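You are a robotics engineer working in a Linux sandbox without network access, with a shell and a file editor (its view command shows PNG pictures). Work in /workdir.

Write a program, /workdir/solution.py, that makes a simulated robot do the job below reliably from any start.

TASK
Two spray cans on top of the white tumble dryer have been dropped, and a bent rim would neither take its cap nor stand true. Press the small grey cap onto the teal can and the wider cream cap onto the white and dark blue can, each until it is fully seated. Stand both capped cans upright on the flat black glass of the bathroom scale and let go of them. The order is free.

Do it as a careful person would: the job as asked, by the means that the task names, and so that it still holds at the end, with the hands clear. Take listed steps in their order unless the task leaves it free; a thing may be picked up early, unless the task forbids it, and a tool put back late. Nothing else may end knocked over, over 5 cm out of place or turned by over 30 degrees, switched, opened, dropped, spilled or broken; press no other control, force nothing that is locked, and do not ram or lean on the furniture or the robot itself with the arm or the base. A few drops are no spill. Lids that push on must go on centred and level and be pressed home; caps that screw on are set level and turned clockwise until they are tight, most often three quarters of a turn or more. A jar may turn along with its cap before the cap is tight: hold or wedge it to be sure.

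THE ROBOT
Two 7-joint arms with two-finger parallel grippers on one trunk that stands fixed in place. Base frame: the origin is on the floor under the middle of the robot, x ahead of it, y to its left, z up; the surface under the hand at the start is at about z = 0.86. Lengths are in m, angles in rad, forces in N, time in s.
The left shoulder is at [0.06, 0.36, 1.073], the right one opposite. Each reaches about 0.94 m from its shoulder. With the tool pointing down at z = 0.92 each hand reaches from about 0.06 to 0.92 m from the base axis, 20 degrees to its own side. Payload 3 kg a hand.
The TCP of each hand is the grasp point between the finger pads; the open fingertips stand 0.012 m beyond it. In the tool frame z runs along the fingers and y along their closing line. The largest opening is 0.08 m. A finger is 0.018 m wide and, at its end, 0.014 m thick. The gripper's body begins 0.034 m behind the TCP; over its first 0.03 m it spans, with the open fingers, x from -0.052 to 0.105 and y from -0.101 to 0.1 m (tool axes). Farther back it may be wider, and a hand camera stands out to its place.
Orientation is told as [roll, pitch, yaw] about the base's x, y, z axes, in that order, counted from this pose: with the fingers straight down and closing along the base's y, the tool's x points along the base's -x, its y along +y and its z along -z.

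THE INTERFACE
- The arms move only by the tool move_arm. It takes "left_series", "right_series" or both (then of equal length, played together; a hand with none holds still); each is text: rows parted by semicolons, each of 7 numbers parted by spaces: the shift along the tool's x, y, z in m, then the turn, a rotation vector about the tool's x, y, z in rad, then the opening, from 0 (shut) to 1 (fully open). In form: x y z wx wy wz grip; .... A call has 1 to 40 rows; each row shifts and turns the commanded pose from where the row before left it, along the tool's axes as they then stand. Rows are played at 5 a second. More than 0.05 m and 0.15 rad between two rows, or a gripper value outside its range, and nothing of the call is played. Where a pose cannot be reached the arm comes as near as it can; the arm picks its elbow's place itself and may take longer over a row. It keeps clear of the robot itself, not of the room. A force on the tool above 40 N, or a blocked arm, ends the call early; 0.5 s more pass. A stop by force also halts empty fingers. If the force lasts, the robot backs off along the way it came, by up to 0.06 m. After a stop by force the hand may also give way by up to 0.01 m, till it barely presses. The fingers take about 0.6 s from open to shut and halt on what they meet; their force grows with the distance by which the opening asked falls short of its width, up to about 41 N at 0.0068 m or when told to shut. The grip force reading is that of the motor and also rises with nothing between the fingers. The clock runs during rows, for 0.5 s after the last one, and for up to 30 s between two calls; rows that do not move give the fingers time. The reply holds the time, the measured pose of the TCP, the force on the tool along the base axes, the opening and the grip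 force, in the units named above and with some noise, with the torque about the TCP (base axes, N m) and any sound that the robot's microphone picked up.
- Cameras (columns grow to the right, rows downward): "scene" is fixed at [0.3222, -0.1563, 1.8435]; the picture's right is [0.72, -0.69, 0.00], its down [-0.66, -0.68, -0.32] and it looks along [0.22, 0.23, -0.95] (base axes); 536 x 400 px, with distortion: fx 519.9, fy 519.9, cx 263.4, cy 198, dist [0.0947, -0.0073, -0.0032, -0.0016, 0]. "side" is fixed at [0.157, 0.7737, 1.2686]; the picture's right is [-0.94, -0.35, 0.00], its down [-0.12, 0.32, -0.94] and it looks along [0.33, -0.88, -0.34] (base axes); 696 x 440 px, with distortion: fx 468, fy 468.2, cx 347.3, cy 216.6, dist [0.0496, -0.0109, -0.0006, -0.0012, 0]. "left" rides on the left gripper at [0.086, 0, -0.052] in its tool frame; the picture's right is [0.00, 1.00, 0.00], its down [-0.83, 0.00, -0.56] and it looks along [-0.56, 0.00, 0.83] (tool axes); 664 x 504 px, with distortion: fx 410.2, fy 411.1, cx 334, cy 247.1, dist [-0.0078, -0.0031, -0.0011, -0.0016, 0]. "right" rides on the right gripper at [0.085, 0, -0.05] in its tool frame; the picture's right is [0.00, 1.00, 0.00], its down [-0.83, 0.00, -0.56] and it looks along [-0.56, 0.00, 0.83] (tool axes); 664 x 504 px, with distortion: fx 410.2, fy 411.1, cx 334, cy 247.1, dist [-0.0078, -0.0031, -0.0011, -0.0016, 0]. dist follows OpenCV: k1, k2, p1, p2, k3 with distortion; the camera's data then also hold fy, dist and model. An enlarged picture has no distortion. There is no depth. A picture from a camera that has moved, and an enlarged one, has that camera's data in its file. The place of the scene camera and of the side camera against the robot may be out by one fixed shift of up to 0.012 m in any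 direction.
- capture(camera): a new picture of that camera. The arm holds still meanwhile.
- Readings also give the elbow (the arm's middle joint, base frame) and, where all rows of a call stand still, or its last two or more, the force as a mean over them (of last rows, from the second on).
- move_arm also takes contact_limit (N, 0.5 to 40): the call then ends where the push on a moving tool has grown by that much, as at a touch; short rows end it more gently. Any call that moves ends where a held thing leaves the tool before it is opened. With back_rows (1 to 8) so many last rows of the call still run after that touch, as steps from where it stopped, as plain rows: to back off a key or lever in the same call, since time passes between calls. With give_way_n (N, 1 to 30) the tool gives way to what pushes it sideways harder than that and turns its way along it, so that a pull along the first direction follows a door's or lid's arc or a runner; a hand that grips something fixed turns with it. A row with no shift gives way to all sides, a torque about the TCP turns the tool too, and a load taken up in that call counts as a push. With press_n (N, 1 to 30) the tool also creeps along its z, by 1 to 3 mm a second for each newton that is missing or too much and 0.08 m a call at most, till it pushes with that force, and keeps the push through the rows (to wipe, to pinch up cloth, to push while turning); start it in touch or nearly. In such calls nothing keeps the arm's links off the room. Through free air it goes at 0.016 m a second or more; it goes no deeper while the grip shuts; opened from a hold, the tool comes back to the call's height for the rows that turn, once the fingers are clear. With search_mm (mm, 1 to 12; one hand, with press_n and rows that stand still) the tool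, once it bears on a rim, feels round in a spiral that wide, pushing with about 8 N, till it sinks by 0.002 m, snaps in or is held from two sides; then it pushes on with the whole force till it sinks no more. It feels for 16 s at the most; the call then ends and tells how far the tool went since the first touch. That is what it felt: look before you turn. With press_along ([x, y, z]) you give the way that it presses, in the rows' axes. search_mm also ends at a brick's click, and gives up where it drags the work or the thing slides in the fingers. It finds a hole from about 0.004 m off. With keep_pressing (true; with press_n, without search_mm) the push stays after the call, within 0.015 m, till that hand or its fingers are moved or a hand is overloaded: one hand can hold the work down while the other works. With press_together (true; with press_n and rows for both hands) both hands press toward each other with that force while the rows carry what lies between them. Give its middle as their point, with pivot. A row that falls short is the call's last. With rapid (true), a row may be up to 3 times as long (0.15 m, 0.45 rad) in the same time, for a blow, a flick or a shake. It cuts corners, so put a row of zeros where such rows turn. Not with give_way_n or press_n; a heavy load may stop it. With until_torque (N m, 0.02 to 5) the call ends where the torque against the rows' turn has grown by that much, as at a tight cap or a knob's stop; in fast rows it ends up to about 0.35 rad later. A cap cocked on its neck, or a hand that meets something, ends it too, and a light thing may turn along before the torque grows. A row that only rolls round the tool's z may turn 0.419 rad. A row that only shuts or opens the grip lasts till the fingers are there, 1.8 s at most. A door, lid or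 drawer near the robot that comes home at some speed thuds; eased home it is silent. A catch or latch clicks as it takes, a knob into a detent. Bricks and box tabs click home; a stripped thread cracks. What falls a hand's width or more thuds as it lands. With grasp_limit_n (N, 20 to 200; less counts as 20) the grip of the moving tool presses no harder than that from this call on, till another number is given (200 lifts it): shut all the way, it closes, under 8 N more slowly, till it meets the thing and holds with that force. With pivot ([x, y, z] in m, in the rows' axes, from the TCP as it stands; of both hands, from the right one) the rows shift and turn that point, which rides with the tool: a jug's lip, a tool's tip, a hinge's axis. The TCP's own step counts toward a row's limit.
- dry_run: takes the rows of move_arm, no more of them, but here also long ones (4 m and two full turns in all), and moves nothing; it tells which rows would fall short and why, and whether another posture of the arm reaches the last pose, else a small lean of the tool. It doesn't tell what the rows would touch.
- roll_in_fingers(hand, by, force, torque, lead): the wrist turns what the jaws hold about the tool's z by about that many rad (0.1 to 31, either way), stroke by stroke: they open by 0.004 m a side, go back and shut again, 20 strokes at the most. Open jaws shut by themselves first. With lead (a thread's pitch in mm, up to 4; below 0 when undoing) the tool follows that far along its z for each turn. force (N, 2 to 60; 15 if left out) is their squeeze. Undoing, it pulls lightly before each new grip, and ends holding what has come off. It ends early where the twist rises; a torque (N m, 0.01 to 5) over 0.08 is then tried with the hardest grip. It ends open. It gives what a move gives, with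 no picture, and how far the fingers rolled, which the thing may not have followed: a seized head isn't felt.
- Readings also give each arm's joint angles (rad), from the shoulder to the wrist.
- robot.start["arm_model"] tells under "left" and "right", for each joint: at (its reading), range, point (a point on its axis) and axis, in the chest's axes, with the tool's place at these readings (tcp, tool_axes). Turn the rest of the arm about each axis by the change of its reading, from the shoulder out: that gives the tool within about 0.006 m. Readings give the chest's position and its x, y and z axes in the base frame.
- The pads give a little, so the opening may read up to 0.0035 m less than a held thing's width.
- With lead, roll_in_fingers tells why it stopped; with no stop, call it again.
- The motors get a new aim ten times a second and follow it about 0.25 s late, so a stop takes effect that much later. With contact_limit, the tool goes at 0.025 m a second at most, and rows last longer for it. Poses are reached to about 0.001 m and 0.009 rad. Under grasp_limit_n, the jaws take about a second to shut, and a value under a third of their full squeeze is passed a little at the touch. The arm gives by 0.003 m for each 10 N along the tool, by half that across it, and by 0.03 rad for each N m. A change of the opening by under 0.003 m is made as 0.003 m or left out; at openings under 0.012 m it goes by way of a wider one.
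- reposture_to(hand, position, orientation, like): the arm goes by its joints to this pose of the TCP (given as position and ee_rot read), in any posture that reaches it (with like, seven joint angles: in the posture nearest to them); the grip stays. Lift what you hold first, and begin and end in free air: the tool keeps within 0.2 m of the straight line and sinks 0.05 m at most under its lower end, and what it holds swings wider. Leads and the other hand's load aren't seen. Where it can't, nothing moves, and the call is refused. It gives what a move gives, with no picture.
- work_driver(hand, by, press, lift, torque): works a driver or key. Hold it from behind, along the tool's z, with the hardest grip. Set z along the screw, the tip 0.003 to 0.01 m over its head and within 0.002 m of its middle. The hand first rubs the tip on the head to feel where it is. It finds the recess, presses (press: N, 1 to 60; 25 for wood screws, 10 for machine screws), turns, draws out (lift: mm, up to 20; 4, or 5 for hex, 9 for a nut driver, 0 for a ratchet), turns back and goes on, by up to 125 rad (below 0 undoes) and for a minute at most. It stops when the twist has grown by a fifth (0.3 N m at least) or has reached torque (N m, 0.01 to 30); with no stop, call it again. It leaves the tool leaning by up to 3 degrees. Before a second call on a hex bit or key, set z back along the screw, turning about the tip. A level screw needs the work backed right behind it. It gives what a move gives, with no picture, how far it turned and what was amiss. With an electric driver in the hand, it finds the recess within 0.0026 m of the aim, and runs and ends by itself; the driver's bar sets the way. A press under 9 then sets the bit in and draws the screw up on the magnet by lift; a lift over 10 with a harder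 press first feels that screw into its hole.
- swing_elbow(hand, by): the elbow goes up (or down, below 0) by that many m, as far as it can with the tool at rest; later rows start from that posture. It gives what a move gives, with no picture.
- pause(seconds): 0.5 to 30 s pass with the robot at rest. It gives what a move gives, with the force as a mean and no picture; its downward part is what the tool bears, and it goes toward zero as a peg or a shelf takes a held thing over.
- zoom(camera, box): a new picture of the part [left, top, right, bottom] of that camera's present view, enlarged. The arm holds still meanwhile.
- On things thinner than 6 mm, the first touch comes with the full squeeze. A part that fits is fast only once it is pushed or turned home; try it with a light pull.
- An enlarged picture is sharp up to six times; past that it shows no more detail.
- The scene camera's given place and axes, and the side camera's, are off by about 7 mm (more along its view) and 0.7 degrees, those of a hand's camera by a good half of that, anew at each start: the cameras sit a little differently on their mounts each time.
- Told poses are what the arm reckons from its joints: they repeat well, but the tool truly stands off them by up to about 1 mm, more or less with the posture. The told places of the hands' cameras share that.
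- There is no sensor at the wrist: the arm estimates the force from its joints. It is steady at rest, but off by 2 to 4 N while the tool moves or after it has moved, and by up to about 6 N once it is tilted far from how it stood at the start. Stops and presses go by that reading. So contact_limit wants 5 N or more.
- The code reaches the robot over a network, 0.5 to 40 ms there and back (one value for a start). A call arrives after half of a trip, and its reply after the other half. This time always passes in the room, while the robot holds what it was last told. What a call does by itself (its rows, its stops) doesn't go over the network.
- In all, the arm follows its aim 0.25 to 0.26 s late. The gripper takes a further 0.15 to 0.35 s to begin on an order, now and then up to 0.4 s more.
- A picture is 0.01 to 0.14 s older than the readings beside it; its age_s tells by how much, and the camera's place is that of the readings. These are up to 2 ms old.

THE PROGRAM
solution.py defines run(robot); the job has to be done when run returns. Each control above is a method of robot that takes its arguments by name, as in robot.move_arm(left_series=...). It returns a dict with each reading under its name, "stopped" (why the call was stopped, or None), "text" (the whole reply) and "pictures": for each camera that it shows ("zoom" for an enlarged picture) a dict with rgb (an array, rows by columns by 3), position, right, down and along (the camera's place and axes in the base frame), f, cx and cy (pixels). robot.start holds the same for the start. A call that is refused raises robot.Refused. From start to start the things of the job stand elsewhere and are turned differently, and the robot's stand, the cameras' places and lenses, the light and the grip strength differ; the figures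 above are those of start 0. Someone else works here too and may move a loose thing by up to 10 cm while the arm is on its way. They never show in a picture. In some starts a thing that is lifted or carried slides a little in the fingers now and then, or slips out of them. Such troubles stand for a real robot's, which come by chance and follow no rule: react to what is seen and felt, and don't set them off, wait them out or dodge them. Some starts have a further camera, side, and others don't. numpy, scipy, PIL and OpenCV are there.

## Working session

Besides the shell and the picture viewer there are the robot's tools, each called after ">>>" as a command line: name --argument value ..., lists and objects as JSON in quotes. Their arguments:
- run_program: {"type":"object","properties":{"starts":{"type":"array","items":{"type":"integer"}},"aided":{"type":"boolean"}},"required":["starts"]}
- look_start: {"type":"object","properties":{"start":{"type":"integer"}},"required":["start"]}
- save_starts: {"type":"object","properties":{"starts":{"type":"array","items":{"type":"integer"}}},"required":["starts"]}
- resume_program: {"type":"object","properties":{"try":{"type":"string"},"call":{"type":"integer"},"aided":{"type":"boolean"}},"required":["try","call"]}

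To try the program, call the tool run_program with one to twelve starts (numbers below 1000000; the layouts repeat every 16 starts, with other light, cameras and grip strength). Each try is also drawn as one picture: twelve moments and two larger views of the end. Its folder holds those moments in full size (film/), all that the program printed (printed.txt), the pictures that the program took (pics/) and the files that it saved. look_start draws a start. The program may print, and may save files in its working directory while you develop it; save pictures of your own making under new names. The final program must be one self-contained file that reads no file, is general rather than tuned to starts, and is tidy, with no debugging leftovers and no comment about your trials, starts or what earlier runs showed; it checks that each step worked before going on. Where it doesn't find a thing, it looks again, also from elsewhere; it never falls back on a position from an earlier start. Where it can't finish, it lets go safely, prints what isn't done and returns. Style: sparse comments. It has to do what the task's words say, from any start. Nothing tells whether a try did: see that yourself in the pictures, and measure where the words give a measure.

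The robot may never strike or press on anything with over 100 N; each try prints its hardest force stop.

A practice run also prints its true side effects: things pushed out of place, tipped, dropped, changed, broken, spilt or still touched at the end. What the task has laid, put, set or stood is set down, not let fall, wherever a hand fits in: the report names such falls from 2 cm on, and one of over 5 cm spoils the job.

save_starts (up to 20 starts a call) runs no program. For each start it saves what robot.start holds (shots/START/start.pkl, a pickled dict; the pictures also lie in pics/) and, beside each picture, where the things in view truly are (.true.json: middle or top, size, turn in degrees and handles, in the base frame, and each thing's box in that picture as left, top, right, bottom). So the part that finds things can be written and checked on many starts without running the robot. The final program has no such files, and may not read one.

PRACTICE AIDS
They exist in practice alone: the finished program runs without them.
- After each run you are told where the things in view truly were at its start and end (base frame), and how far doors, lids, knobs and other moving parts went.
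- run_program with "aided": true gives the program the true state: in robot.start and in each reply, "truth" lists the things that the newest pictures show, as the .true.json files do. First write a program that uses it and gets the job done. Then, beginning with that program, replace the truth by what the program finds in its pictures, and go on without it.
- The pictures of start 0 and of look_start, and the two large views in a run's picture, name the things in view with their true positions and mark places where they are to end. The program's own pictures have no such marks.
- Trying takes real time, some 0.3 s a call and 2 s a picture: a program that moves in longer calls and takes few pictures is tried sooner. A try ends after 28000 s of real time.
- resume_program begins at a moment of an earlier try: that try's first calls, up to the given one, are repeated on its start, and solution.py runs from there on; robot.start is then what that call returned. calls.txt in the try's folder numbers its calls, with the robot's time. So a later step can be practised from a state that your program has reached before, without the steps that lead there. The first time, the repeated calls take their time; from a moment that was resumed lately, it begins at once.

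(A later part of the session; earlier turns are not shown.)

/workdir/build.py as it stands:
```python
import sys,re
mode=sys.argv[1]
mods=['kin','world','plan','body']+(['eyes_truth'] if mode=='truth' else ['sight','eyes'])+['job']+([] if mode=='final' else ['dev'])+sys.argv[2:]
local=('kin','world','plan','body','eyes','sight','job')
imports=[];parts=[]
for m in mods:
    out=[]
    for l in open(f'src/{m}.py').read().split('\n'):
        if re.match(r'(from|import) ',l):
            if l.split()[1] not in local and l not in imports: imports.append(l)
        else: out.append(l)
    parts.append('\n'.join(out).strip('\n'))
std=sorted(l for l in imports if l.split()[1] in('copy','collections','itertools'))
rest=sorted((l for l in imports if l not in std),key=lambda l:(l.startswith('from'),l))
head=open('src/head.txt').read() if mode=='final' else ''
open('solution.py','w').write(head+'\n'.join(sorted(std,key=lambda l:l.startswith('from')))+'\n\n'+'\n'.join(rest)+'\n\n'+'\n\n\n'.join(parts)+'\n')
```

```bash
cd /workdir; python rep.py 023 | cut -c1-520; grep -n -B12 -A6 "left the tool" runs/023_start356/trace.txt | cut -c1-230 | head -24
```

```text
023_start352 ccap:r-35 [MOVED cream cap [4.0, -7.0]] gcap:r0 [the cream cap has moved] ccap:r-35 *snap22 bcan:r-35 [MOVED blue can [-5.0, 4.0]] bcan:r-25 [the blue can is not where it was] bcan:r-35 gcap:r0 [MOVED grey cap [4.0, 2.0]] gcap:l-25 [the grey cap has moved] gcap:r0 *snap22 tcan:l0 | err 1.5 cpu 31 s
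023_start353 gcap:l-15 [MOVED teal can [-4.0, 5.0]] gcap:r0 [the teal can has moved] gcap:l-25 *snap21 tcan:l0 [MOVED scale [3.0, 2.0]] tcan:l0 [the scale has moved] tcan:l0 slid[0.0, 3.1, 20.2] [the teal can slid in the fingers] tcan:l0 [MOVED teal can [-4.0, -2.0]] tcan:l0 [the teal can is not where it was] tcan:l0 ccap:l15 *snap21 bcan:r0 | err 1.5 cpu 36 s
023_start354 gcap:r0 [MOVED teal can [-9.0, -1.0]] gcap:r0 [the teal can has moved] gcap:l0 retry retry retry retry *snap30 tcan:l0 ccap:r15 *snap21 bcan:r15 [MOVED blue can [-2.0, 5.0]] bcan:r15 [the blue can is not where it was] bcan:r15 | err 1.7 cpu 28 s
023_start355 ccap:l-25 [MOVED cream cap [-1.0, -4.0]] gcap:r0 [the cream cap has moved] ccap:l-35 *snap20 bcan:r-25 slid[-3.3, 3.0, 0.1] slid[-3.3, 3.0, 0.1] slid[-3.3, 0.0, 0.1] gcap:r0 *snap14 tcan:l0 [MOVED teal can [1.0, -10.0]] tcan:l0 [the teal can is not where it was] tcan:l0 | err 1.6 cpu 27 s
023_start356 gcap:r0 [MOVED teal can [-5.0, -3.0]] gcap:r15 [the teal can has moved] gcap:r0 slid[0.0, 0.0, 6.0] *snap21 tcan:l0 ccap:r15 [MOVED cream cap [9.0, 4.0]] ccap:r15 [the cream cap has moved] ccap:r15 *thud [stopped in row 10 (right hand): the held thing left the tool; the comm] *thud miss['cream cap'] miss['cream cap'] miss['cream cap'] miss['cream cap'] miss['cream cap'] [Not done: the cream cap is not on the blue can.] [Not done: the blue can does not stand on the scale.] | err 0.8 cpu 26 s
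023_start357 gcap:r0 [MOVED blue can [-9.0, 3.0]] gcap:r0 [the blue can has moved] gcap:l0 *snap13 tcan:l15 [MOVED teal can [-2.0, -4.0]] tcan:l15 [the teal can is not where it was] tcan:l15 ccap:l-45 [MOVED blue can [4.0, 2.0]] ccap:l-45 [the blue can has moved] ccap:l-45 *snap22 bcan:r-25 slid[-5.1, 0.0, -0.8] slid[-6.0, 0.0, -1.2] slid[-5.1, 0.0, -0.8] slid[-5.1, 0.0, -0.8] slid[-5.1, 0.0, -0.8] | err 2.9 cpu 27 s
023_start358 ccap:r-35 [MOVED cream cap [5.0, -1.0]] ccap:r-35 [the cream cap has moved] ccap:r-35 *snap12 bcan:r-35 gcap:l15 [MOVED teal can [3.0, 7.0]] gcap:r0 [the teal can has moved] gcap:l15 *snap21 tcan:r0 [MOVED teal can [-2.0, 3.0]] tcan:r0 [the teal can is not where it was] tcan:l0 | err 0.9 cpu 29 s
023_start359 ccap:l0 *snap21 bcan:l15 [MOVED blue can [5.0, 5.0]] gcap:l0 [the blue can has moved] bcan:l15 gcap:r0 [MOVED grey cap [-5.0, 4.0]] gcap:r0 [the grey cap has moved] gcap:r0 *snap-1 tcan:l0 [MOVED teal can [-5.0, -2.0]] tcan:l0 [the teal can is not where it was] tcan:l0 | err 2.0 cpu 29 s
63-65 _run_code/recover r 114.0 [0.7993, 0.0451, 0.9903] [0.0, -0.26, 0.52] F [0.5, 0.2, -0.2] g 0.0801 0.0 
64-66 recover/park/move r 119.3 [0.3305, -0.4003, 1.3006] [0.0, -0.35, 0.85] F [0.4, -0.1, -0.2] g 0.0801 0.0 
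65-    SURVEY ('missing', [], [0.609, 0.242, 0.874], ['teal can [0.535, 0.161, 0.974] e[-0.8, -0.2, 9.5] t0', 'blue can [0.778, -0.12, 0.948] e[-0.2, -1.0, 0.5] t0', 'cream cap [0.709, 0.009, 0.876] e[-2.2, -1.0, 0.0] t0'])
66-    NEXT_STEP ('cream cap', 'right', 15, [0.709, 0.009, 0.881, 0.017, 0.262], [0.778, -0.12, 1.045, -0.178, 0.262], np.float64(1.4))
67-69 take/travel/move r 124.7 [0.7091, 0.0093, 1.0851] [-0.0, -0.26, 0.02] F [-0.9, 0.3, 1.3] g 0.0801 0.1 
68-    CHECK None
69-72 take/travel/move r 127.1 [0.708, 0.009, 0.9412] [0.0, -0.26, 0.02] F [1.2, 0.1, 0.0] g 0.0801 0.1 
70-    CHECK cream cap [0.711, 0.01, 0.876] e[0.0, -0.2, 0.0] t0
71-75 take/move r 129.0 [0.7109, 0.01, 0.9172] [0.0, -0.26, 0.02] F [0.4, 0.6, 1.5] g 0.0801 0.0 
72-76 take/feel r 131.5 [0.7107, 0.0093, 0.8811] [0.0, -0.26, 0.02] F [-0.7, 0.1, 0.9] g 0.0801 0.0 
73-77 _run_code/take/fingers r 133.3 [0.7107, 0.0098, 0.8826] [0.0, -0.26, 0.02] F [-0.8, 0.6, 4.5] g 0.0515 36.9 
74-78 take/rise/move r 135.1 [0.7102, 0.0098, 0.9005] [0.0, -0.26, 0.02] F [-1.3, 0.6, 0.8] g 0.0515 36.4 
75:79 cap/approach/travel/move r 137.6 [0.7114, 0.0101, 1.093] [-0.0, -0.26, 0.02] F [-0.5, -1.6, 0.4] g 0.0 28.5 ['heard: thud', 'stopped in row 10 (right hand): the held thing left the tool; the commanded pose is now th']
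76:Setback: stopped in row 10 (right hand): the held thing left the tool; the commanded pose is now the measured one
77-80 _run_module_as_main/_run_code/recover/wait r 139.1 [0.7113, 0.0101, 1.0931] [-0.0, -0.26, 0.02] F [-0.6, -1.8, 0.9] g 0.0 28.2 
78-81 recover/park/move r 143.7 [0.3301, -0.4009, 1.2994] [0.0, -0.35, 0.85] F [-2.0, 0.6, -1.2] g 0.0796 0.0 ['heard: thud']
79-    SURVEY ('missing', ['cream cap'], [0.609, 0.242, 0.874], ['teal can [0.535, 0.161, 0.974] e[-0.8, -0.2, 9.5] t0', 'blue can [0.778, -0.12, 0.948] e[-0.2, -1.0, 0.5] t0'])
80-85 recover/look_over/move r 148.0 [0.4193, -0.0999, 1.2791] [-0.0, 0.1, 0.3] F [-0.7, 0.7, 1.9] g 0.0796 0.1 
81-    SURVEY ('missing', ['cream cap'], [0.609, 0.242, 0.874], [])
82-88 recover/look_over/move r 152.0 [0.3296, -0.3999, 1.2997] [-0.0, -0.35, 0.85] F [0.5, 1.1, 1.2] g 0.0796 0.1 
```

View /workdir/runs/023_start356/film.png

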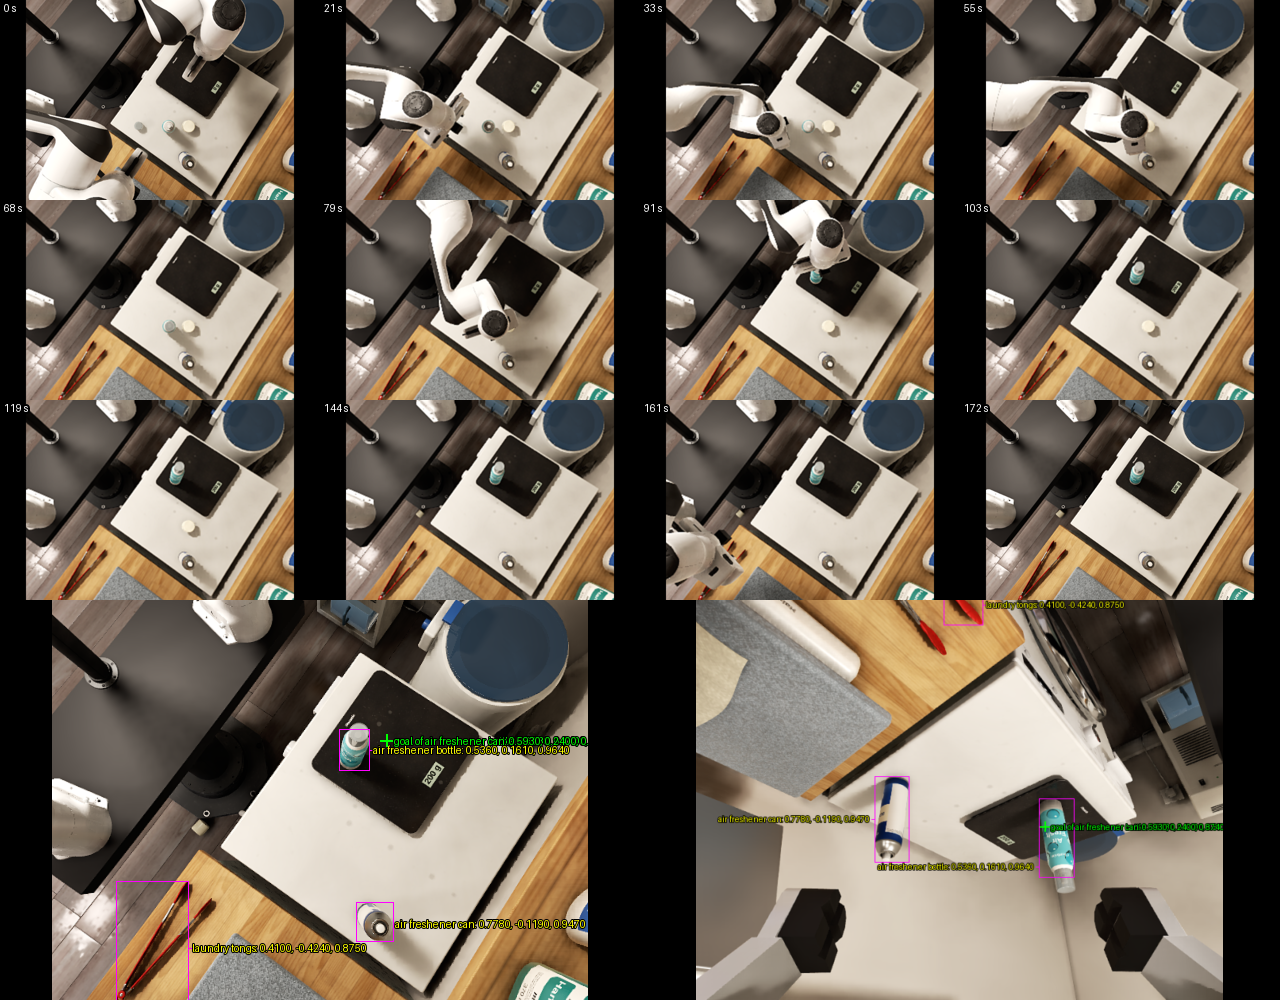

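```bash
cd /workdir; grep -B4 -A22 -m1 "cap/approach/move" runs/023_start354/trace.txt | cut -c1-170; echo; grep -B8 -A2 "snap" runs/023_start359/trace.txt | tail -11| cut -c1-170; grep -c MOVED runs/023*/trace.txt
```

```text
22 take/rise/move l 43.8 [0.4685, -0.1195, 0.8942] [0.0, -0.0, -1.15] F [3.8, 0.1, 1.2] g 0.0338 29.5 
23 cap/approach/travel/move l 48.3 [0.6271, -0.0169, 1.0953] [-0.0, 0.0, -1.1] F [2.2, 1.1, 1.5] g 0.0338 29.9 
    CHECK teal can [0.612, 0.013, 0.95] e[-0.2, -0.5, 9.5] t0
    HELD ('grey cap [0.627, -0.017, 1.092] e[-0.8, 1.0, 1.6] t0', 'd', [0.0, 0.0, -1.3], 'tip', -0.0)
26 cap/approach/move l 50.4 [0.6118, 0.0128, 1.0948] [-0.0, 0.0, -1.1] F [2.2, 0.8, 1.6] g 0.0338 30.0 
27 cap/approach/move l 51.7 [0.612, 0.0126, 1.0874] [-0.0, 0.0, -1.1] F [2.1, 1.2, 2.9] g 0.0338 29.9 
28 cap/lower/feel l 56.4 [0.6119, 0.0126, 1.0552] [-0.0, 0.0, -1.11] F [0.8, 2.7, 4.8] g 0.0371 30.4 ['stopped in row 21 (left hand): the force on the tool changed by as 
    HELD ('grey cap [0.612, 0.012, 1.052] e[-1.0, 1.5, 1.5] t0', 'd', [0.0, 0.0, -0.0], 'tip', 0.0)
30 cap/lower/move l 58.0 [0.613, 0.011, 1.061] [0.0, -0.0, -1.11] F [1.0, 4.5, 2.1] g 0.0371 30.4 
31 cap/lower/feel l 60.0 [0.6129, 0.0115, 1.0553] [0.0, -0.0, -1.11] F [1.1, 3.3, 3.0] g 0.0371 29.9 ['stopped in row 7 (left hand): the force on the tool changed by as m
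    HELD ('grey cap [0.613, 0.011, 1.051] e[-1.0, 1.3, 0.4] t0', 'd', [0.0, 0.0, 0.3], 'tip', 0.0)
33 cap/lower/move l 61.6 [0.6134, 0.0133, 1.0612] [-0.0, 0.0, -1.1] F [2.0, 1.8, 0.8] g 0.0371 30.1 
34 cap/lower/feel l 63.6 [0.6133, 0.0128, 1.0552] [-0.0, 0.0, -1.1] F [1.6, 2.0, 1.6] g 0.0371 29.8 ['stopped in row 8 (left hand): the force on the tool changed by as mu
    HELD ('grey cap [0.613, 0.013, 1.052] e[-0.6, 1.7, 1.5] t0', 'd', [0.0, 0.0, -0.0], 'tip', 0.0)
36 cap/lower/move l 65.2 [0.6128, 0.0142, 1.0613] [-0.0, 0.0, -1.11] F [1.4, 1.0, -1.0] g 0.0371 30.4 
37 cap/lower/feel l 67.1 [0.6125, 0.0141, 1.055] [0.0, -0.0, -1.11] F [1.9, 1.9, 1.5] g 0.0371 30.0 ['stopped in row 7 (left hand): the force on the tool changed by as mu
    HELD ('grey cap [0.613, 0.014, 1.051] e[-1.4, 1.0, 0.3] t0', 'd', [0.0, 0.0, 0.0], 'tip', 0.0)
39 cap/lower/move l 68.7 [0.6108, 0.0136, 1.0611] [-0.0, 0.0, -1.11] F [3.0, 3.0, 0.9] g 0.0371 29.8 
40 cap/lower/feel l 71.2 [0.6114, 0.0145, 1.049] [-0.0, 0.0, -1.11] F [1.9, 4.0, 4.3] g 0.0371 29.6 ['stopped in row 10 (left hand): the force on the tool changed by as m
41 cap/press l 72.7 [0.6112, 0.0144, 1.0488] [0.0, -0.0, -1.11] F [1.3, 5.3, 13.8] g 0.0371 29.7 
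42 cap/press l 74.2 [0.6111, 0.0144, 1.0486] [0.0, -0.0, -1.11] F [1.6, 5.3, 22.5] g 0.0371 29.9 
43 cap/press l 75.8 [0.6108, 0.0146, 1.0476] [0.0, -0.0, -1.11] F [-0.7, 7.9, 30.1] g 0.0371 30.0 ['heard: snap']
44 cap/let_go/fingers l 77.5 [0.6117, 0.0142, 1.0476] [0.0, -0.0, -1.11] F [1.0, 3.6, 3.0] g 0.0619 0.0 
45 cap/let_go/rise/move l 79.2 [0.6115, 0.0145, 1.0867] [-0.0, 0.0, -1.11] F [0.7, 1.1, 0.4] g 0.0619 0.1 
    CHECK teal can [0.613, 0.013, 0.95] e[-0.4, -0.1, 9.5] t0
    NEXT_STEP ('teal can', 'left', 0, [0.613, 0.011, 1.038, -0.583, 0.0], [0.519, 0.157, 1.062, -0.695, 0.0], np.float64(1.8))
48 take/travel/move l 82.3 [0.6126, 0.0102, 1.0985] [-0.0, 0.0, -0.58] F [0.8, 0.8, 2.9] g 0.0799 0.0 

78 _run_code/take/fingers r 125.4 [0.4701, -0.07, 0.8749] [0.0, -0.0, 1.16] F [-0.4, 1.0, 0.5] g 0.0333 38.2 
79 take/rise/move r 127.1 [0.4702, -0.0702, 0.8939] [0.0, -0.0, 1.16] F [-1.4, 1.2, -0.7] g 0.0333 38.0 
80 cap/approach/travel/move r 131.8 [0.5691, 0.0991, 1.0955] [0.0, 0.0, 1.25] F [-0.6, 1.2, 0.9] g 0.0333 38.0 
    CHECK teal can [0.562, 0.068, 0.95] e[0.5, 0.1, 9.5] t0
    HELD ('grey cap [0.569, 0.099, 1.09] e[0.1, 0.0, -0.6] t0', 'd', [0.0, 0.0, 0.8], 'tip', -0.0)
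83 cap/approach/move r 133.8 [0.5616, 0.0682, 1.0964] [0.0, 0.0, 1.25] F [-1.4, 1.2, 0.7] g 0.0333 38.1 
84 cap/approach/move r 135.2 [0.5614, 0.0685, 1.0884] [-0.0, 0.0, 1.25] F [-1.2, 2.0, 2.1] g 0.0333 38.0 
85 cap/lower/feel r 140.7 [0.5619, 0.0685, 1.0485] [0.0, -0.0, 1.25] F [-1.0, -0.3, 7.0] g 0.037 38.9 
86 cap/lower/feel r 142.2 [0.562, 0.0684, 1.0476] [0.0, -0.0, 1.25] F [0.5, 1.0, -1.8] g 0.037 38.7 ['heard: snap', 'stopped in row 5 (right hand): the force on the tool 
87 cap/let_go/fingers r 143.1 [0.5618, 0.0686, 1.0485] [0.0, -0.0, 1.25] F [0.3, 0.6, -0.1] g 0.0619 0.0 
88 cap/let_go/rise/move r 144.8 [0.5618, 0.0682, 1.1034] [0.0, -0.0, 1.25] F [-0.3, 0.9, -0.1] g 0.0619 0.1 
runs/023_start352/trace.txt:3
runs/023_start353/trace.txt:3
runs/023_start354/trace.txt:2
runs/023_start355/trace.txt:2
runs/023_start356/trace.txt:2
runs/023_start357/trace.txt:3
runs/023_start358/trace.txt:3
runs/023_start359/trace.txt:3
```

```bash
cd /workdir; python build.py dev
```

```text
(no output)
```

>>> run_program --starts '[360,361,362,363,364,365,366,367,368,369,370,371]' --aided true

```text
start 360: the program ran to its end; ended at 190 s after 116 calls; force stops 0; side effects: none; picture: runs/024_start360/film.png
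truly, at the start (base frame, m): air freshener bottle middle [0.42, 0.128, 0.94], turned 155.0 degrees; bathroom scale pan top [0.612, 0.282, 0.874], turned 90.0 degrees; air freshener can middle [0.598, -0.105, 0.947], turned 111.0 degrees; air freshener nozzle middle [0.42, 0.128, 1.041], slid to -0.0 (shut 0.0, open 0.004); bathroom scale middle [0.63, 0.282, 0.862], turned 90.0 degrees; air freshener cap middle [0.47, -0.12, 0.87], turned 90.0 degrees; ironing press lid middle [0.722, -0.6, 1.165], turned to 61.7 degrees (shut 0.0, open 62.0)
truly, at the end (base frame, m): air freshener bottle middle [0.551, 0.284, 0.964], turned 162.0 degrees; bathroom scale pan top [0.612, 0.282, 0.874], turned 90.0 degrees; air freshener can middle [0.66, 0.203, 0.971], turned 122.0 degrees; air freshener cap middle [0.551, 0.284, 1.067], turned 88.0 degrees; air freshener nozzle middle [0.551, 0.284, 1.065], slid to -0.0 (shut 0.0, open 0.004); laundry tongs middle [0.361, -0.424, 0.875], turned 90.0 degrees
truly, parts that move: air freshener nozzle slides from 0 (shut) to 4 (open) mm: -0 at the start, -0 to -0 on the way, -0 at the end; ironing press lid turns from 0 (shut) to 62 (open) degrees: 61.7 at the start, 61.7 to 61.7 on the way, 61.7 at the end; tumble dryer program dial turns from 0 (shut) to 315 (open) degrees: -0 at the start, -0 to -0 on the way, -0 at the end; tumble dryer water tank slides from 0 (shut) to 200 (open) mm: 0 at the start, 0 to 0 on the way, 0 at the end; tumble dryer power button slides from 0 (shut) to 2 (open) mm: -0 at the start, -0 to -0 on the way, -0 at the end; tumble dryer start button slides from 0 (shut) to 2 (open) mm: -0 at the start, -0 to -0 on the way, -0 at the end
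Setback: stopped in row 6 (left hand): the held thing left the tool; the comman

start 361: the program ran to its end; ended at 163 s after 103 calls; force stops 0; side effects: none; picture: runs/024_start361/film.png
truly, at the start (base frame, m): air freshener bottle middle [0.529, -0.118, 0.94], turned 63.0 degrees; bathroom scale pan top [0.524, 0.24, 0.874], turned 90.0 degrees; air freshener can middle [0.518, 0.034, 0.947], turned 110.0 degrees; air freshener nozzle middle [0.529, -0.118, 1.041], slid to -0.0 (shut 0.0, open 0.004); bathroom scale middle [0.542, 0.24, 0.862], turned 90.0 degrees; ironing press lid middle [0.672, -0.6, 1.165], turned to 61.7 degrees (shut 0.0, open 62.0); air freshener cap middle [0.42, -0.12, 0.87], turned 90.0 degrees; lid middle [0.642, 0.01, 0.876], turned 90.0 degrees
truly, at the end (base frame, m): air freshener bottle middle [0.465, 0.159, 0.964], turned 73.0 degrees; bathroom scale pan top [0.524, 0.24, 0.874], turned 90.0 degrees; air freshener can middle [0.576, 0.158, 0.971], turned 109.0 degrees; ironing press lid middle [0.672, -0.6, 1.165], turned to 61.7 degrees (shut 0.0, open 62.0); laundry tongs middle [0.31, -0.424, 0.875], turned 90.0 degrees
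truly, parts that move: air freshener nozzle slides from 0 (shut) to 4 (open) mm: -0 at the start, -0 to -0 on the way, -0 at the end; ironing press lid turns from 0 (shut) to 62 (open) degrees: 61.7 at the start, 61.7 to 61.7 on the way, 61.7 at the end; tumble dryer start button slides from 0 (shut) to 2 (open) mm: -0 at the start, -0 to -0 on the way, -0 at the end; tumble dryer power button slides from 0 (shut) to 2 (open) mm: -0 at the start, -0 to -0 on the way, -0 at the end; tumble dryer program dial turns from 0 (shut) to 315 (open) degrees: -0 at the start, -0 to -0 on the way, -0 at the end; tumble dryer water tank slides from 0 (shut) to 200 (open) mm: 0 at the start, 0 to 0 on the way, 0 at the end

start 362: the program ran to its end; ended at 162 s after 102 calls; force stops 0; side effects: none; picture: runs/024_start362/film.png
truly, at the start (base frame, m): air freshener bottle middle [0.456, 0.129, 0.94], turned 48.0 degrees; bathroom scale pan top [0.562, 0.334, 0.874], turned 90.0 degrees; air freshener can middle [0.799, -0.08, 0.947], turned 5.0 degrees; air freshener nozzle middle [0.456, 0.129, 1.041], slid to -0.0 (shut 0.0, open 0.004); air freshener cap middle [0.42, -0.07, 0.87], turned 90.0 degrees; bathroom scale middle [0.58, 0.334, 0.862], turned 90.0 degrees; lid middle [0.68, 0.104, 0.876], turned 90.0 degrees; hand wash bottle middle [0.758, -0.023, 1.495], turned -82.0 degrees; laundry tongs middle [0.31, -0.374, 0.875], turned 90.0 degrees; tumble dryer water tank middle [0.368, 0.348, 0.768], slid to 0.0 (shut 0.0, open 0.2)
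truly, at the end (base frame, m): air freshener bottle middle [0.505, 0.253, 0.964], turned 64.0 degrees; bathroom scale pan top [0.562, 0.334, 0.874], turned 90.0 degrees; air freshener can middle [0.613, 0.25, 0.971], turned 17.0 degrees; ironing press lid middle [0.672, -0.55, 1.165], turned to 61.7 degrees (shut 0.0, open 62.0); air freshener cap middle [0.505, 0.253, 1.067], turned 106.0 degrees; air freshener nozzle middle [0.505, 0.253, 1.065], slid to -0.0 (shut 0.0, open 0.004); laundry tongs middle [0.31, -0.374, 0.875], turned 90.0 degrees; linen napkin middle [0.596, -0.546, 0.971], its own corners [[0.711, -0.675, 0.971], [0.72, -0.441, 0.972], [0.498, -0.426, 0.971], [0.488, -0.661, 0.972]], 100% lying open
truly, parts that move: air freshener nozzle slides from 0 (shut) to 4 (open) mm: -0 at the start, -0 to -0 on the way, -0 at the end; tumble dryer water tank slides from 0 (shut) to 200 (open) mm: 0 at the start, 0 to 0 on the way, 0 at the end; ironing press lid turns from 0 (shut) to 62 (open) degrees: 61.7 at the start, 61.7 to 61.7 on the way, 61.7 at the end; tumble dryer program dial turns from 0 (shut) to 315 (open) degrees: -0 at the start, -0 to -0 on the way, -0 at the end; tumble dryer power button slides from 0 (shut) to 2 (open) mm: -0 at the start, -0 to -0 on the way, -0 at the end; tumble dryer start button slides from 0 (shut) to 2 (open) mm: -0 at the start, -0 to -0 on the way, -0 at the end

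start 363: the program ran to its end; ended at 204 s after 125 calls; force stops 0; side effects: none; picture: runs/024_start363/film.png
truly, at the start (base frame, m): air freshener bottle middle [0.604, -0.024, 0.94], turned -69.0 degrees; bathroom scale pan top [0.743, 0.29, 0.874], turned 90.0 degrees; air freshener can middle [0.708, -0.005, 0.947], turned 92.0 degrees; air freshener nozzle middle [0.604, -0.024, 1.041], slid to -0.0 (shut 0.0, open 0.004); ironing press lid middle [0.722, -0.55, 1.165], turned to 61.7 degrees (shut 0.0, open 62.0); softener bottle middle [0.807, 0.179, 1.526], turned -96.0 degrees; bathroom scale middle [0.761, 0.29, 0.862], turned 90.0 degrees; air freshener cap middle [0.47, -0.07, 0.87], turned 90.0 degrees; white vinegar bottle middle [0.811, 0.08, 1.526], turned -96.0 degrees; linen napkin middle [0.646, -0.546, 0.971], its own corners [[0.761, -0.675, 0.971], [0.77, -0.441, 0.972], [0.548, -0.426, 0.971], [0.538, -0.661, 0.972]], 100% lying open
truly, at the end (base frame, m): air freshener bottle middle [0.737, 0.37, 0.964], turned -39.0 degrees; bathroom scale pan top [0.743, 0.29, 0.874], turned 90.0 degrees; air freshener can middle [0.682, 0.211, 0.971], turned 108.0 degrees; laundry tongs middle [0.36, -0.374, 0.875], turned 90.0 degrees; ironing press lid middle [0.722, -0.55, 1.165], turned to 61.7 degrees (shut 0.0, open 62.0)
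truly, parts that move: air freshener nozzle slides from 0 (shut) to 4 (open) mm: -0 at the start, -0 to -0 on the way, -0 at the end; ironing press lid turns from 0 (shut) to 62 (open) degrees: 61.7 at the start, 61.7 to 61.7 on the way, 61.7 at the end; tumble dryer start button slides from 0 (shut) to 2 (open) mm: -0 at the start, -0 to -0 on the way, -0 at the end; tumble dryer power button slides from 0 (shut) to 2 (open) mm: -0 at the start, -0 to -0 on the way, -0 at the end; tumble dryer program dial turns from 0 (shut) to 315 (open) degrees: -0 at the start, -0 to -0 on the way, -0 at the end; tumble dryer water tank slides from 0 (shut) to 200 (open) mm: 0 at the start, 0 to 0 on the way, 0 at the end
Setback: the teal can slid in the fingers

start 364: the program ran to its end; ended at 157 s after 100 calls; force stops 0; side effects: none; picture: runs/024_start364/film.png
truly, at the start (base frame, m): air freshener bottle middle [0.392, -0.041, 0.94], turned 159.0 degrees; bathroom scale pan top [0.612, 0.176, 0.874], turned 90.0 degrees; air freshener can middle [0.5, -0.049, 0.947], turned 148.0 degrees; air freshener nozzle middle [0.392, -0.041, 1.041], slid to -0.0 (shut 0.0, open 0.004); bathroom scale middle [0.63, 0.176, 0.862], turned 90.0 degrees; hand wash bottle middle [0.808, -0.072, 1.495], turned -82.0 degrees; ironing press lid middle [0.722, -0.6, 1.165], turned to 61.7 degrees (shut 0.0, open 62.0); air freshener cap middle [0.47, -0.12, 0.87], turned 90.0 degrees; lid middle [0.73, -0.054, 0.876], turned 90.0 degrees; softener bottle middle [0.805, 0.221, 1.526], turned -98.0 degrees; softener bottle middle [0.807, 0.13, 1.526], turned -96.0 degrees; tumble dryer water tank middle [0.418, 0.299, 0.768], slid to 0.0 (shut 0.0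, open 0.2); white vinegar bottle middle [0.811, 0.03, 1.526], turned -96.0 degrees; linen napkin middle [0.646, -0.596, 0.971], its own corners [[0.761, -0.724, 0.971], [0.77, -0.491, 0.972], [0.548, -0.476, 0.971], [0.538, -0.711, 0.972]], 100% lying open
truly, at the end (base frame, m): air freshener bottle middle [0.557, 0.096, 0.964], turned 167.0 degrees; bathroom scale pan top [0.612, 0.176, 0.874], turned 90.0 degrees; air freshener can middle [0.665, 0.095, 0.971], turned 152.0 degrees; laundry tongs middle [0.361, -0.424, 0.875], turned 90.0 degrees
truly, parts that move: air freshener nozzle slides from 0 (shut) to 4 (open) mm: -0 at the start, -0 to -0 on the way, -0 at the end; ironing press lid turns from 0 (shut) to 62 (open) degrees: 61.7 at the start, 61.7 to 61.7 on the way, 61.7 at the end; tumble dryer water tank slides from 0 (shut) to 200 (open) mm: 0 at the start, 0 to 0 on the way, 0 at the end; tumble dryer power button slides from 0 (shut) to 2 (open) mm: -0 at the start, -0 to -0 on the way, -0 at the end; tumble dryer start button slides from 0 (shut) to 2 (open) mm: -0 at the start, -0 to -0 on the way, -0 at the end; tumble dryer program dial turns from 0 (shut) to 315 (open) degrees: -0 at the start, -0 to -0 on the way, -0 at the end

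start 365: the program ran to its end; ended at 190 s after 113 calls; force stops 0; side effects: none; picture: runs/024_start365/film.png
truly, at the start (base frame, m): air freshener bottle middle [0.486, -0.013, 0.94], turned -76.0 degrees; bathroom scale pan top [0.7, 0.24, 0.874], turned 90.0 degrees; air freshener can middle [0.652, -0.072, 0.947], turned -82.0 degrees; air freshener nozzle middle [0.486, -0.013, 1.041], slid to -0.0 (shut 0.0, open 0.004); air freshener cap middle [0.52, -0.12, 0.87], turned 90.0 degrees; bathroom scale middle [0.718, 0.24, 0.862], turned 90.0 degrees; tumble dryer water tank middle [0.468, 0.298, 0.768], slid to 0.0 (shut 0.0, open 0.2); laundry tongs middle [0.41, -0.424, 0.875], turned 90.0 degrees; tumble dryer program dial middle [0.386, 0.115, 0.776], turned to -0.0 degrees (shut 0.0, open 315.0)
truly, at the end (base frame, m): air freshener bottle middle [0.638, 0.161, 0.964], turned -69.0 degrees; bathroom scale pan top [0.7, 0.24, 0.874], turned 90.0 degrees; air freshener can middle [0.749, 0.161, 0.971], turned -77.0 degrees; laundry tongs middle [0.41, -0.424, 0.875], turned 90.0 degrees
truly, parts that move: air freshener nozzle slides from 0 (shut) to 4 (open) mm: -0 at the start, -0 to -0 on the way, -0 at the end; tumble dryer water tank slides from 0 (shut) to 200 (open) mm: 0 at the start, 0 to 0 on the way, 0 at the end; tumble dryer program dial turns from 0 (shut) to 315 (open) degrees: -0 at the start, -0 to -0 on the way, -0 at the end; tumble dryer power button slides from 0 (shut) to 2 (open) mm: -0 at the start, -0 to -0 on the way, -0 at the end; tumble dryer start button slides from 0 (shut) to 2 (open) mm: -0 at the start, -0 to -0 on the way, -0 at the end
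Setback: no room to take the cream cap

start 366: the program ran to its end; ended at 159 s after 104 calls; force stops 0; side effects: none; picture: runs/024_start366/film.png
truly, at the start (base frame, m): air freshener bottle middle [0.427, 0.009, 0.94], turned 175.0 degrees; bathroom scale pan top [0.492, 0.29, 0.874], turned 90.0 degrees; air freshener can middle [0.713, -0.066, 0.947], turned -10.0 degrees; air freshener nozzle middle [0.427, 0.009, 1.041], slid to -0.0 (shut 0.0, open 0.004); bathroom scale middle [0.51, 0.29, 0.862], turned 90.0 degrees; air freshener cap middle [0.47, -0.07, 0.87], turned 90.0 degrees; lid middle [0.61, 0.06, 0.876], turned 90.0 degrees; laundry tongs middle [0.361, -0.374, 0.875], turned 90.0 degrees
truly, at the end (base frame, m): air freshener bottle middle [0.436, 0.209, 0.964], turned -178.0 degrees; bathroom scale pan top [0.492, 0.29, 0.874], turned 90.0 degrees; air freshener can middle [0.545, 0.209, 0.971], turned 1.0 degrees; laundry tongs middle [0.361, -0.374, 0.875], turned 90.0 degrees; air freshener cap middle [0.436, 0.209, 1.067], turned 160.0 degrees; air freshener nozzle middle [0.436, 0.209, 1.065], slid to -0.0 (shut 0.0, open 0.004); ironing press lid middle [0.722, -0.55, 1.165], turned to 61.7 degrees (shut 0.0, open 62.0)
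truly, parts that move: air freshener nozzle slides from 0 (shut) to 4 (open) mm: -0 at the start, -0 to -0 on the way, -0 at the end; ironing press lid turns from 0 (shut) to 62 (open) degrees: 61.7 at the start, 61.7 to 61.7 on the way, 61.7 at the end; tumble dryer start button slides from 0 (shut) to 2 (open) mm: -0 at the start, -0 to -0 on the way, -0 at the end; tumble dryer power button slides from 0 (shut) to 2 (open) mm: -0 at the start, -0 to -0 on the way, -0 at the end; tumble dryer program dial turns from 0 (shut) to 315 (open) degrees: -0 at the start, -0 to -0 on the way, -0 at the end; tumble dryer water tank slides from 0 (shut) to 200 (open) mm: 0 at the start, 0 to 0 on the way, 0 at the end

start 367: the program ran to its end; ended at 173 s after 106 calls; force stops 0; side effects: none; picture: runs/024_start367/film.png
truly, at the start (base frame, m): air freshener bottle middle [0.529, 0.019, 0.94], turned 179.0 degrees; bathroom scale pan top [0.714, 0.29, 0.874], turned 90.0 degrees; air freshener can middle [0.607, -0.003, 0.947], turned -85.0 degrees; air freshener nozzle middle [0.529, 0.019, 1.041], slid to -0.0 (shut 0.0, open 0.004); softener bottle middle [0.757, 0.18, 1.526], turned -96.0 degrees; air freshener cap middle [0.42, -0.07, 0.87], turned 90.0 degrees; white vinegar bottle middle [0.761, 0.08, 1.526], turned -96.0 degrees; bathroom scale middle [0.732, 0.29, 0.862], turned 90.0 degrees; laundry tongs middle [0.311, -0.374, 0.875], turned 90.0 degrees; hand wash bottle middle [0.758, -0.022, 1.495], turned -82.0 degrees; soap flakes jar middle [0.755, -0.231, 1.47], turned -85.0 degrees; ironing press lid middle [0.672, -0.55, 1.165], turned to 61.7 degrees (shut 0.0, open 62.0); wash booster bottle middle [0.762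, -0.129, 1.516], turned -88.0 degrees
truly, at the end (base frame, m): air freshener bottle middle [0.654, 0.37, 0.964], turned -144.0 degrees; bathroom scale pan top [0.714, 0.29, 0.874], turned 90.0 degrees; air freshener can middle [0.654, 0.211, 0.971], turned -66.0 degrees; ironing press lid middle [0.672, -0.55, 1.165], turned to 61.7 degrees (shut 0.0, open 62.0); laundry tongs middle [0.311, -0.374, 0.875], turned 90.0 degrees; air freshener cap middle [0.654, 0.37, 1.067], turned 85.0 degrees; air freshener nozzle middle [0.654, 0.37, 1.065], slid to -0.0 (shut 0.0, open 0.004); linen napkin middle [0.596, -0.546, 0.971], its own corners [[0.711, -0.674, 0.971], [0.72, -0.441, 0.972], [0.498, -0.426, 0.971], [0.488, -0.661, 0.972]], 100% lying open
truly, parts that move: air freshener nozzle slides from 0 (shut) to 4 (open) mm: -0 at the start, -0 to -0 on the way, -0 at the end; ironing press lid turns from 0 (shut) to 62 (open) degrees: 61.7 at the start, 61.7 to 61.7 on the way, 61.7 at the end; tumble dryer start button slides from 0 (shut) to 2 (open) mm: -0 at the start, -0 to -0 on the way, -0 at the end; tumble dryer power button slides from 0 (shut) to 2 (open) mm: -0 at the start, -0 to -0 on the way, -0 at the end; tumble dryer program dial turns from 0 (shut) to 315 (open) degrees: -0 at the start, -0 to -0 on the way, -0 at the end; tumble dryer water tank slides from 0 (shut) to 200 (open) mm: 0 at the start, 0 to 0 on the way, 0 at the end

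start 368: the program ran to its end; ended at 163 s after 103 calls; force stops 0; side effects: none; picture: runs/024_start368/film.png
truly, at the start (base frame, m): air freshener bottle middle [0.508, -0.017, 0.94], turned 97.0 degrees; bathroom scale pan top [0.526, 0.24, 0.874], turned 90.0 degrees; air freshener can middle [0.761, -0.134, 0.947], turned -110.0 degrees; air freshener nozzle middle [0.508, -0.017, 1.041], slid to -0.0 (shut 0.0, open 0.004); bathroom scale middle [0.544, 0.24, 0.862], turned 90.0 degrees; citric acid jar middle [0.756, -0.401, 1.47], turned -93.0 degrees; lid middle [0.644, 0.01, 0.876], turned 90.0 degrees; ironing press lid middle [0.672, -0.6, 1.165], turned to 61.7 degrees (shut 0.0, open 62.0); air freshener cap middle [0.42, -0.12, 0.87], turned 90.0 degrees; baking soda jar middle [0.761, -0.509, 1.47], turned -85.0 degrees
truly, at the end (base frame, m): air freshener bottle middle [0.469, 0.162, 0.964], turned 96.0 degrees; bathroom scale pan top [0.526, 0.24, 0.874], turned 90.0 degrees; air freshener can middle [0.578, 0.164, 0.971], turned -112.0 degrees; ironing press lid middle [0.672, -0.6, 1.165], turned to 61.7 degrees (shut 0.0, open 62.0); laundry tongs middle [0.311, -0.424, 0.875], turned 90.0 degrees
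truly, parts that move: air freshener nozzle slides from 0 (shut) to 4 (open) mm: -0 at the start, -0 to -0 on the way, -0 at the end; ironing press lid turns from 0 (shut) to 62 (open) degrees: 61.7 at the start, 61.7 to 61.7 on the way, 61.7 at the end; tumble dryer power button slides from 0 (shut) to 2 (open) mm: -0 at the start, -0 to -0 on the way, -0 at the end; tumble dryer program dial turns from 0 (shut) to 315 (open) degrees: -0 at the start, -0 to -0 on the way, -0 at the end; tumble dryer start button slides from 0 (shut) to 2 (open) mm: -0 at the start, -0 to -0 on the way, -0 at the end; tumble dryer water tank slides from 0 (shut) to 200 (open) mm: 0 at the start, 0 to 0 on the way, 0 at the end

start 369: the program ran to its end; ended at 204 s after 122 calls; force stops 0; side effects: none; picture: runs/024_start369/film.png
truly, at the start (base frame, m): air freshener bottle middle [0.588, -0.058, 0.94], turned 83.0 degrees; bathroom scale pan top [0.587, 0.24, 0.874], turned 90.0 degrees; air freshener can middle [0.681, -0.111, 0.947], turned 58.0 degrees; air freshener nozzle middle [0.588, -0.058, 1.041], slid to -0.0 (shut 0.0, open 0.004); air freshener cap middle [0.52, -0.12, 0.87], turned 90.0 degrees; bathroom scale middle [0.605, 0.24, 0.862], turned 90.0 degrees; laundry tongs middle [0.41, -0.424, 0.875], turned 90.0 degrees; lid middle [0.705, 0.01, 0.876], turned 90.0 degrees; tumble dryer start button middle [0.394, -0.145, 0.76], slid to -0.0 (shut 0.0, open 0.002)
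truly, at the end (base frame, m): air freshener bottle middle [0.635, 0.236, 0.964], turned 94.0 degrees; bathroom scale pan top [0.587, 0.24, 0.874], turned 90.0 degrees; air freshener can middle [0.582, 0.154, 0.971], turned 66.0 degrees; laundry tongs middle [0.41, -0.424, 0.875], turned 90.0 degrees
truly, parts that move: air freshener nozzle slides from 0 (shut) to 4 (open) mm: -0 at the start, -0 to -0 on the way, -0 at the end; tumble dryer start button slides from 0 (shut) to 2 (open) mm: -0 at the start, -0 to -0 on the way, -0 at the end; tumble dryer power button slides from 0 (shut) to 2 (open) mm: -0 at the start, -0 to -0 on the way, -0 at the end; tumble dryer program dial turns from 0 (shut) to 315 (open) degrees: -0 at the start, -0 to -0 on the way, -0 at the end; tumble dryer water tank slides from 0 (shut) to 200 (open) mm: 0 at the start, 0 to 0 on the way, 0 at the end
Setback: the scale has moved
Setback: the scale has moved

start 370: the program ran to its end; ended at 224 s after 137 calls; force stops 0; side effects: none; picture: runs/024_start370/film.png
truly, at the start (base frame, m): air freshener bottle middle [0.612, 0.013, 0.94], turned 150.0 degrees; bathroom scale pan top [0.575, 0.24, 0.874], turned 90.0 degrees; air freshener can middle [0.73, -0.116, 0.947], turned 63.0 degrees; air freshener nozzle middle [0.612, 0.013, 1.041], slid to -0.0 (shut 0.0, open 0.004); air freshener cap middle [0.47, -0.12, 0.87], turned 90.0 degrees; bathroom scale middle [0.593, 0.24, 0.862], turned 90.0 degrees
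truly, at the end (base frame, m): air freshener bottle middle [0.52, 0.158, 0.964], turned 158.0 degrees; bathroom scale pan top [0.575, 0.24, 0.874], turned 90.0 degrees; air freshener can middle [0.63, 0.158, 0.971], turned 85.0 degrees; laundry tongs middle [0.36, -0.424, 0.875], turned 90.0 degrees
truly, parts that move: air freshener nozzle slides from 0 (shut) to 4 (open) mm: -0 at the start, -0 to -0 on the way, -0 at the end; tumble dryer power button slides from 0 (shut) to 2 (open) mm: -0 at the start, -0 to -0 on the way, -0 at the end; tumble dryer program dial turns from 0 (shut) to 315 (open) degrees: -0 at the start, -0 to -0 on the way, -0 at the end; tumble dryer water tank slides from 0 (shut) to 200 (open) mm: 0 at the start, 0 to 0 on the way, 0 at the end; tumble dryer start button slides from 0 (shut) to 2 (open) mm: -0 at the start, -0 to -0 on the way, -0 at the end

start 371: the program ran to its end; ended at 179 s after 106 calls; force stops 0; side effects: none; picture: runs/024_start371/film.png
truly, at the start (base frame, m): air freshener bottle middle [0.524, 0.022, 0.94], turned -79.0 degrees; bathroom scale pan top [0.741, 0.24, 0.874], turned 90.0 degrees; air freshener can middle [0.769, -0.12, 0.947], turned 18.0 degrees; air freshener nozzle middle [0.524, 0.022, 1.041], slid to -0.0 (shut 0.0, open 0.004); air freshener cap middle [0.47, -0.12, 0.87], turned 90.0 degrees; bathroom scale middle [0.759, 0.24, 0.862], turned 90.0 degrees; softener bottle middle [0.805, 0.221, 1.526], turned -98.0 degrees; softener bottle middle [0.807, 0.129, 1.526], turned -96.0 degrees; wash booster bottle middle [0.812, -0.179, 1.516], turned -88.0 degrees; hand wash bottle middle [0.808, -0.073, 1.495], turned -82.0 degrees; white vinegar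 bottle middle [0.811, 0.03, 1.526], turned -96.0 degrees; ironing press lid middle [0.722, -0.6, 1.165], turned to 61.7 degrees (shut 0.0, open 62.0); lid middle [0.859, 0.01, 0.876], turned 90.0 degrees; laundry tongs middle [0.36, -0.424, 0.875], turned 90.0 degrees
truly, at the end (base frame, m): air freshener bottle middle [0.681, 0.314, 0.964], turned -62.0 degrees; bathroom scale pan top [0.741, 0.24, 0.874], turned 90.0 degrees; air freshener can middle [0.678, 0.153, 0.971], turned 9.0 degrees; laundry tongs middle [0.36, -0.424, 0.875], turned 90.0 degrees
truly, parts that move: air freshener nozzle slides from 0 (shut) to 4 (open) mm: -0 at the start, -0 to -0 on the way, -0 at the end; ironing press lid turns from 0 (shut) to 62 (open) degrees: 61.7 at the start, 61.7 to 61.7 on the way, 61.7 at the end; tumble dryer water tank slides from 0 (shut) to 200 (open) mm: 0 at the start, 0 to 0 on the way, 0 at the end; tumble dryer start button slides from 0 (shut) to 2 (open) mm: -0 at the start, -0 to -0 on the way, -0 at the end; tumble dryer power button slides from 0 (shut) to 2 (open) mm: -0 at the start, -0 to -0 on the way, -0 at the end; tumble dryer program dial turns from 0 (shut) to 315 (open) degrees: -0 at the start, -0 to -0 on the way, -0 at the end
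```

```bash
cd /workdir; python rep.py 024 | cut -c1-420
```

```text
024_start360 ccap:r0 *snap21 bcan:l0 gcap:r0 *snap14 tcan:l0 [stopped in row 6 (left hand): the held thing left the tool; the comman] tcan:l0 | err 1.9 cpu 28 s
024_start361 gcap:l15 *snap13 tcan:r0 ccap:l-15 *snap21 bcan:l0 | err 1.2 cpu 26 s
024_start362 ccap:r-35 *snap21 bcan:r-35 gcap:r0 *snap20 tcan:l0 | err 1.3 cpu 23 s
024_start363 gcap:r0 *snap12 tcan:l15 slid[4.6, -11.7, 24.8] [the teal can slid in the fingers] tcan:l15 ccap:l-35 *snap24 bcan:l15 slid[4.6, 0.0, -1.3] slid[4.6, 0.0, -1.3] | err 2.8 cpu 29 s
024_start364 ccap:r0 slid[-1.0, 0.0, 8.8] *snap22 bcan:l0 gcap:l-25 *snap23 tcan:l0 | err 1.0 cpu 24 s
024_start365 ccap:l-25 [no room to take the cream cap] ccap:l15 *snap22 bcan:l15 gcap:r0 *snap20 tcan:l0 | err 1.6 cpu 25 s
024_start366 gcap:l-25 *snap13 tcan:l0 ccap:r15 *snap22 bcan:r15 | err 2.1 cpu 25 s
024_start367 gcap:r0 *snap21 tcan:l15 ccap:l-45 slid[2.3, 0.0, 3.4] *snap13 bcan:l15 | err 1.6 cpu 25 s
024_start368 ccap:r-35 *snap-2 bcan:r-35 gcap:r0 *snap20 tcan:l0 | err 1.4 cpu 26 s
024_start369 gcap:l-15 [the scale has moved] gcap:l-15 [the scale has moved] >>gcap:l-15 *snap21 tcan:l0 ccap:l15 *snap14 bcan:r0 | err 1.6 cpu 35 s
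024_start370 miss['grey cap'] miss['grey cap'] miss['grey cap'] miss['grey cap'] miss['grey cap'] ccap:l-45 slid[-5.2, 0.0, -4.7] *snap20 bcan:r15 miss['grey cap'] miss['grey cap'] gcap:r0 *snap24 tcan:l0 | err 2.4 cpu 30 s
024_start371 ccap:l-35 *snap12 bcan:r-25 gcap:r0 *snap13 tcan:l0 | err 1.9 cpu 25 s
```

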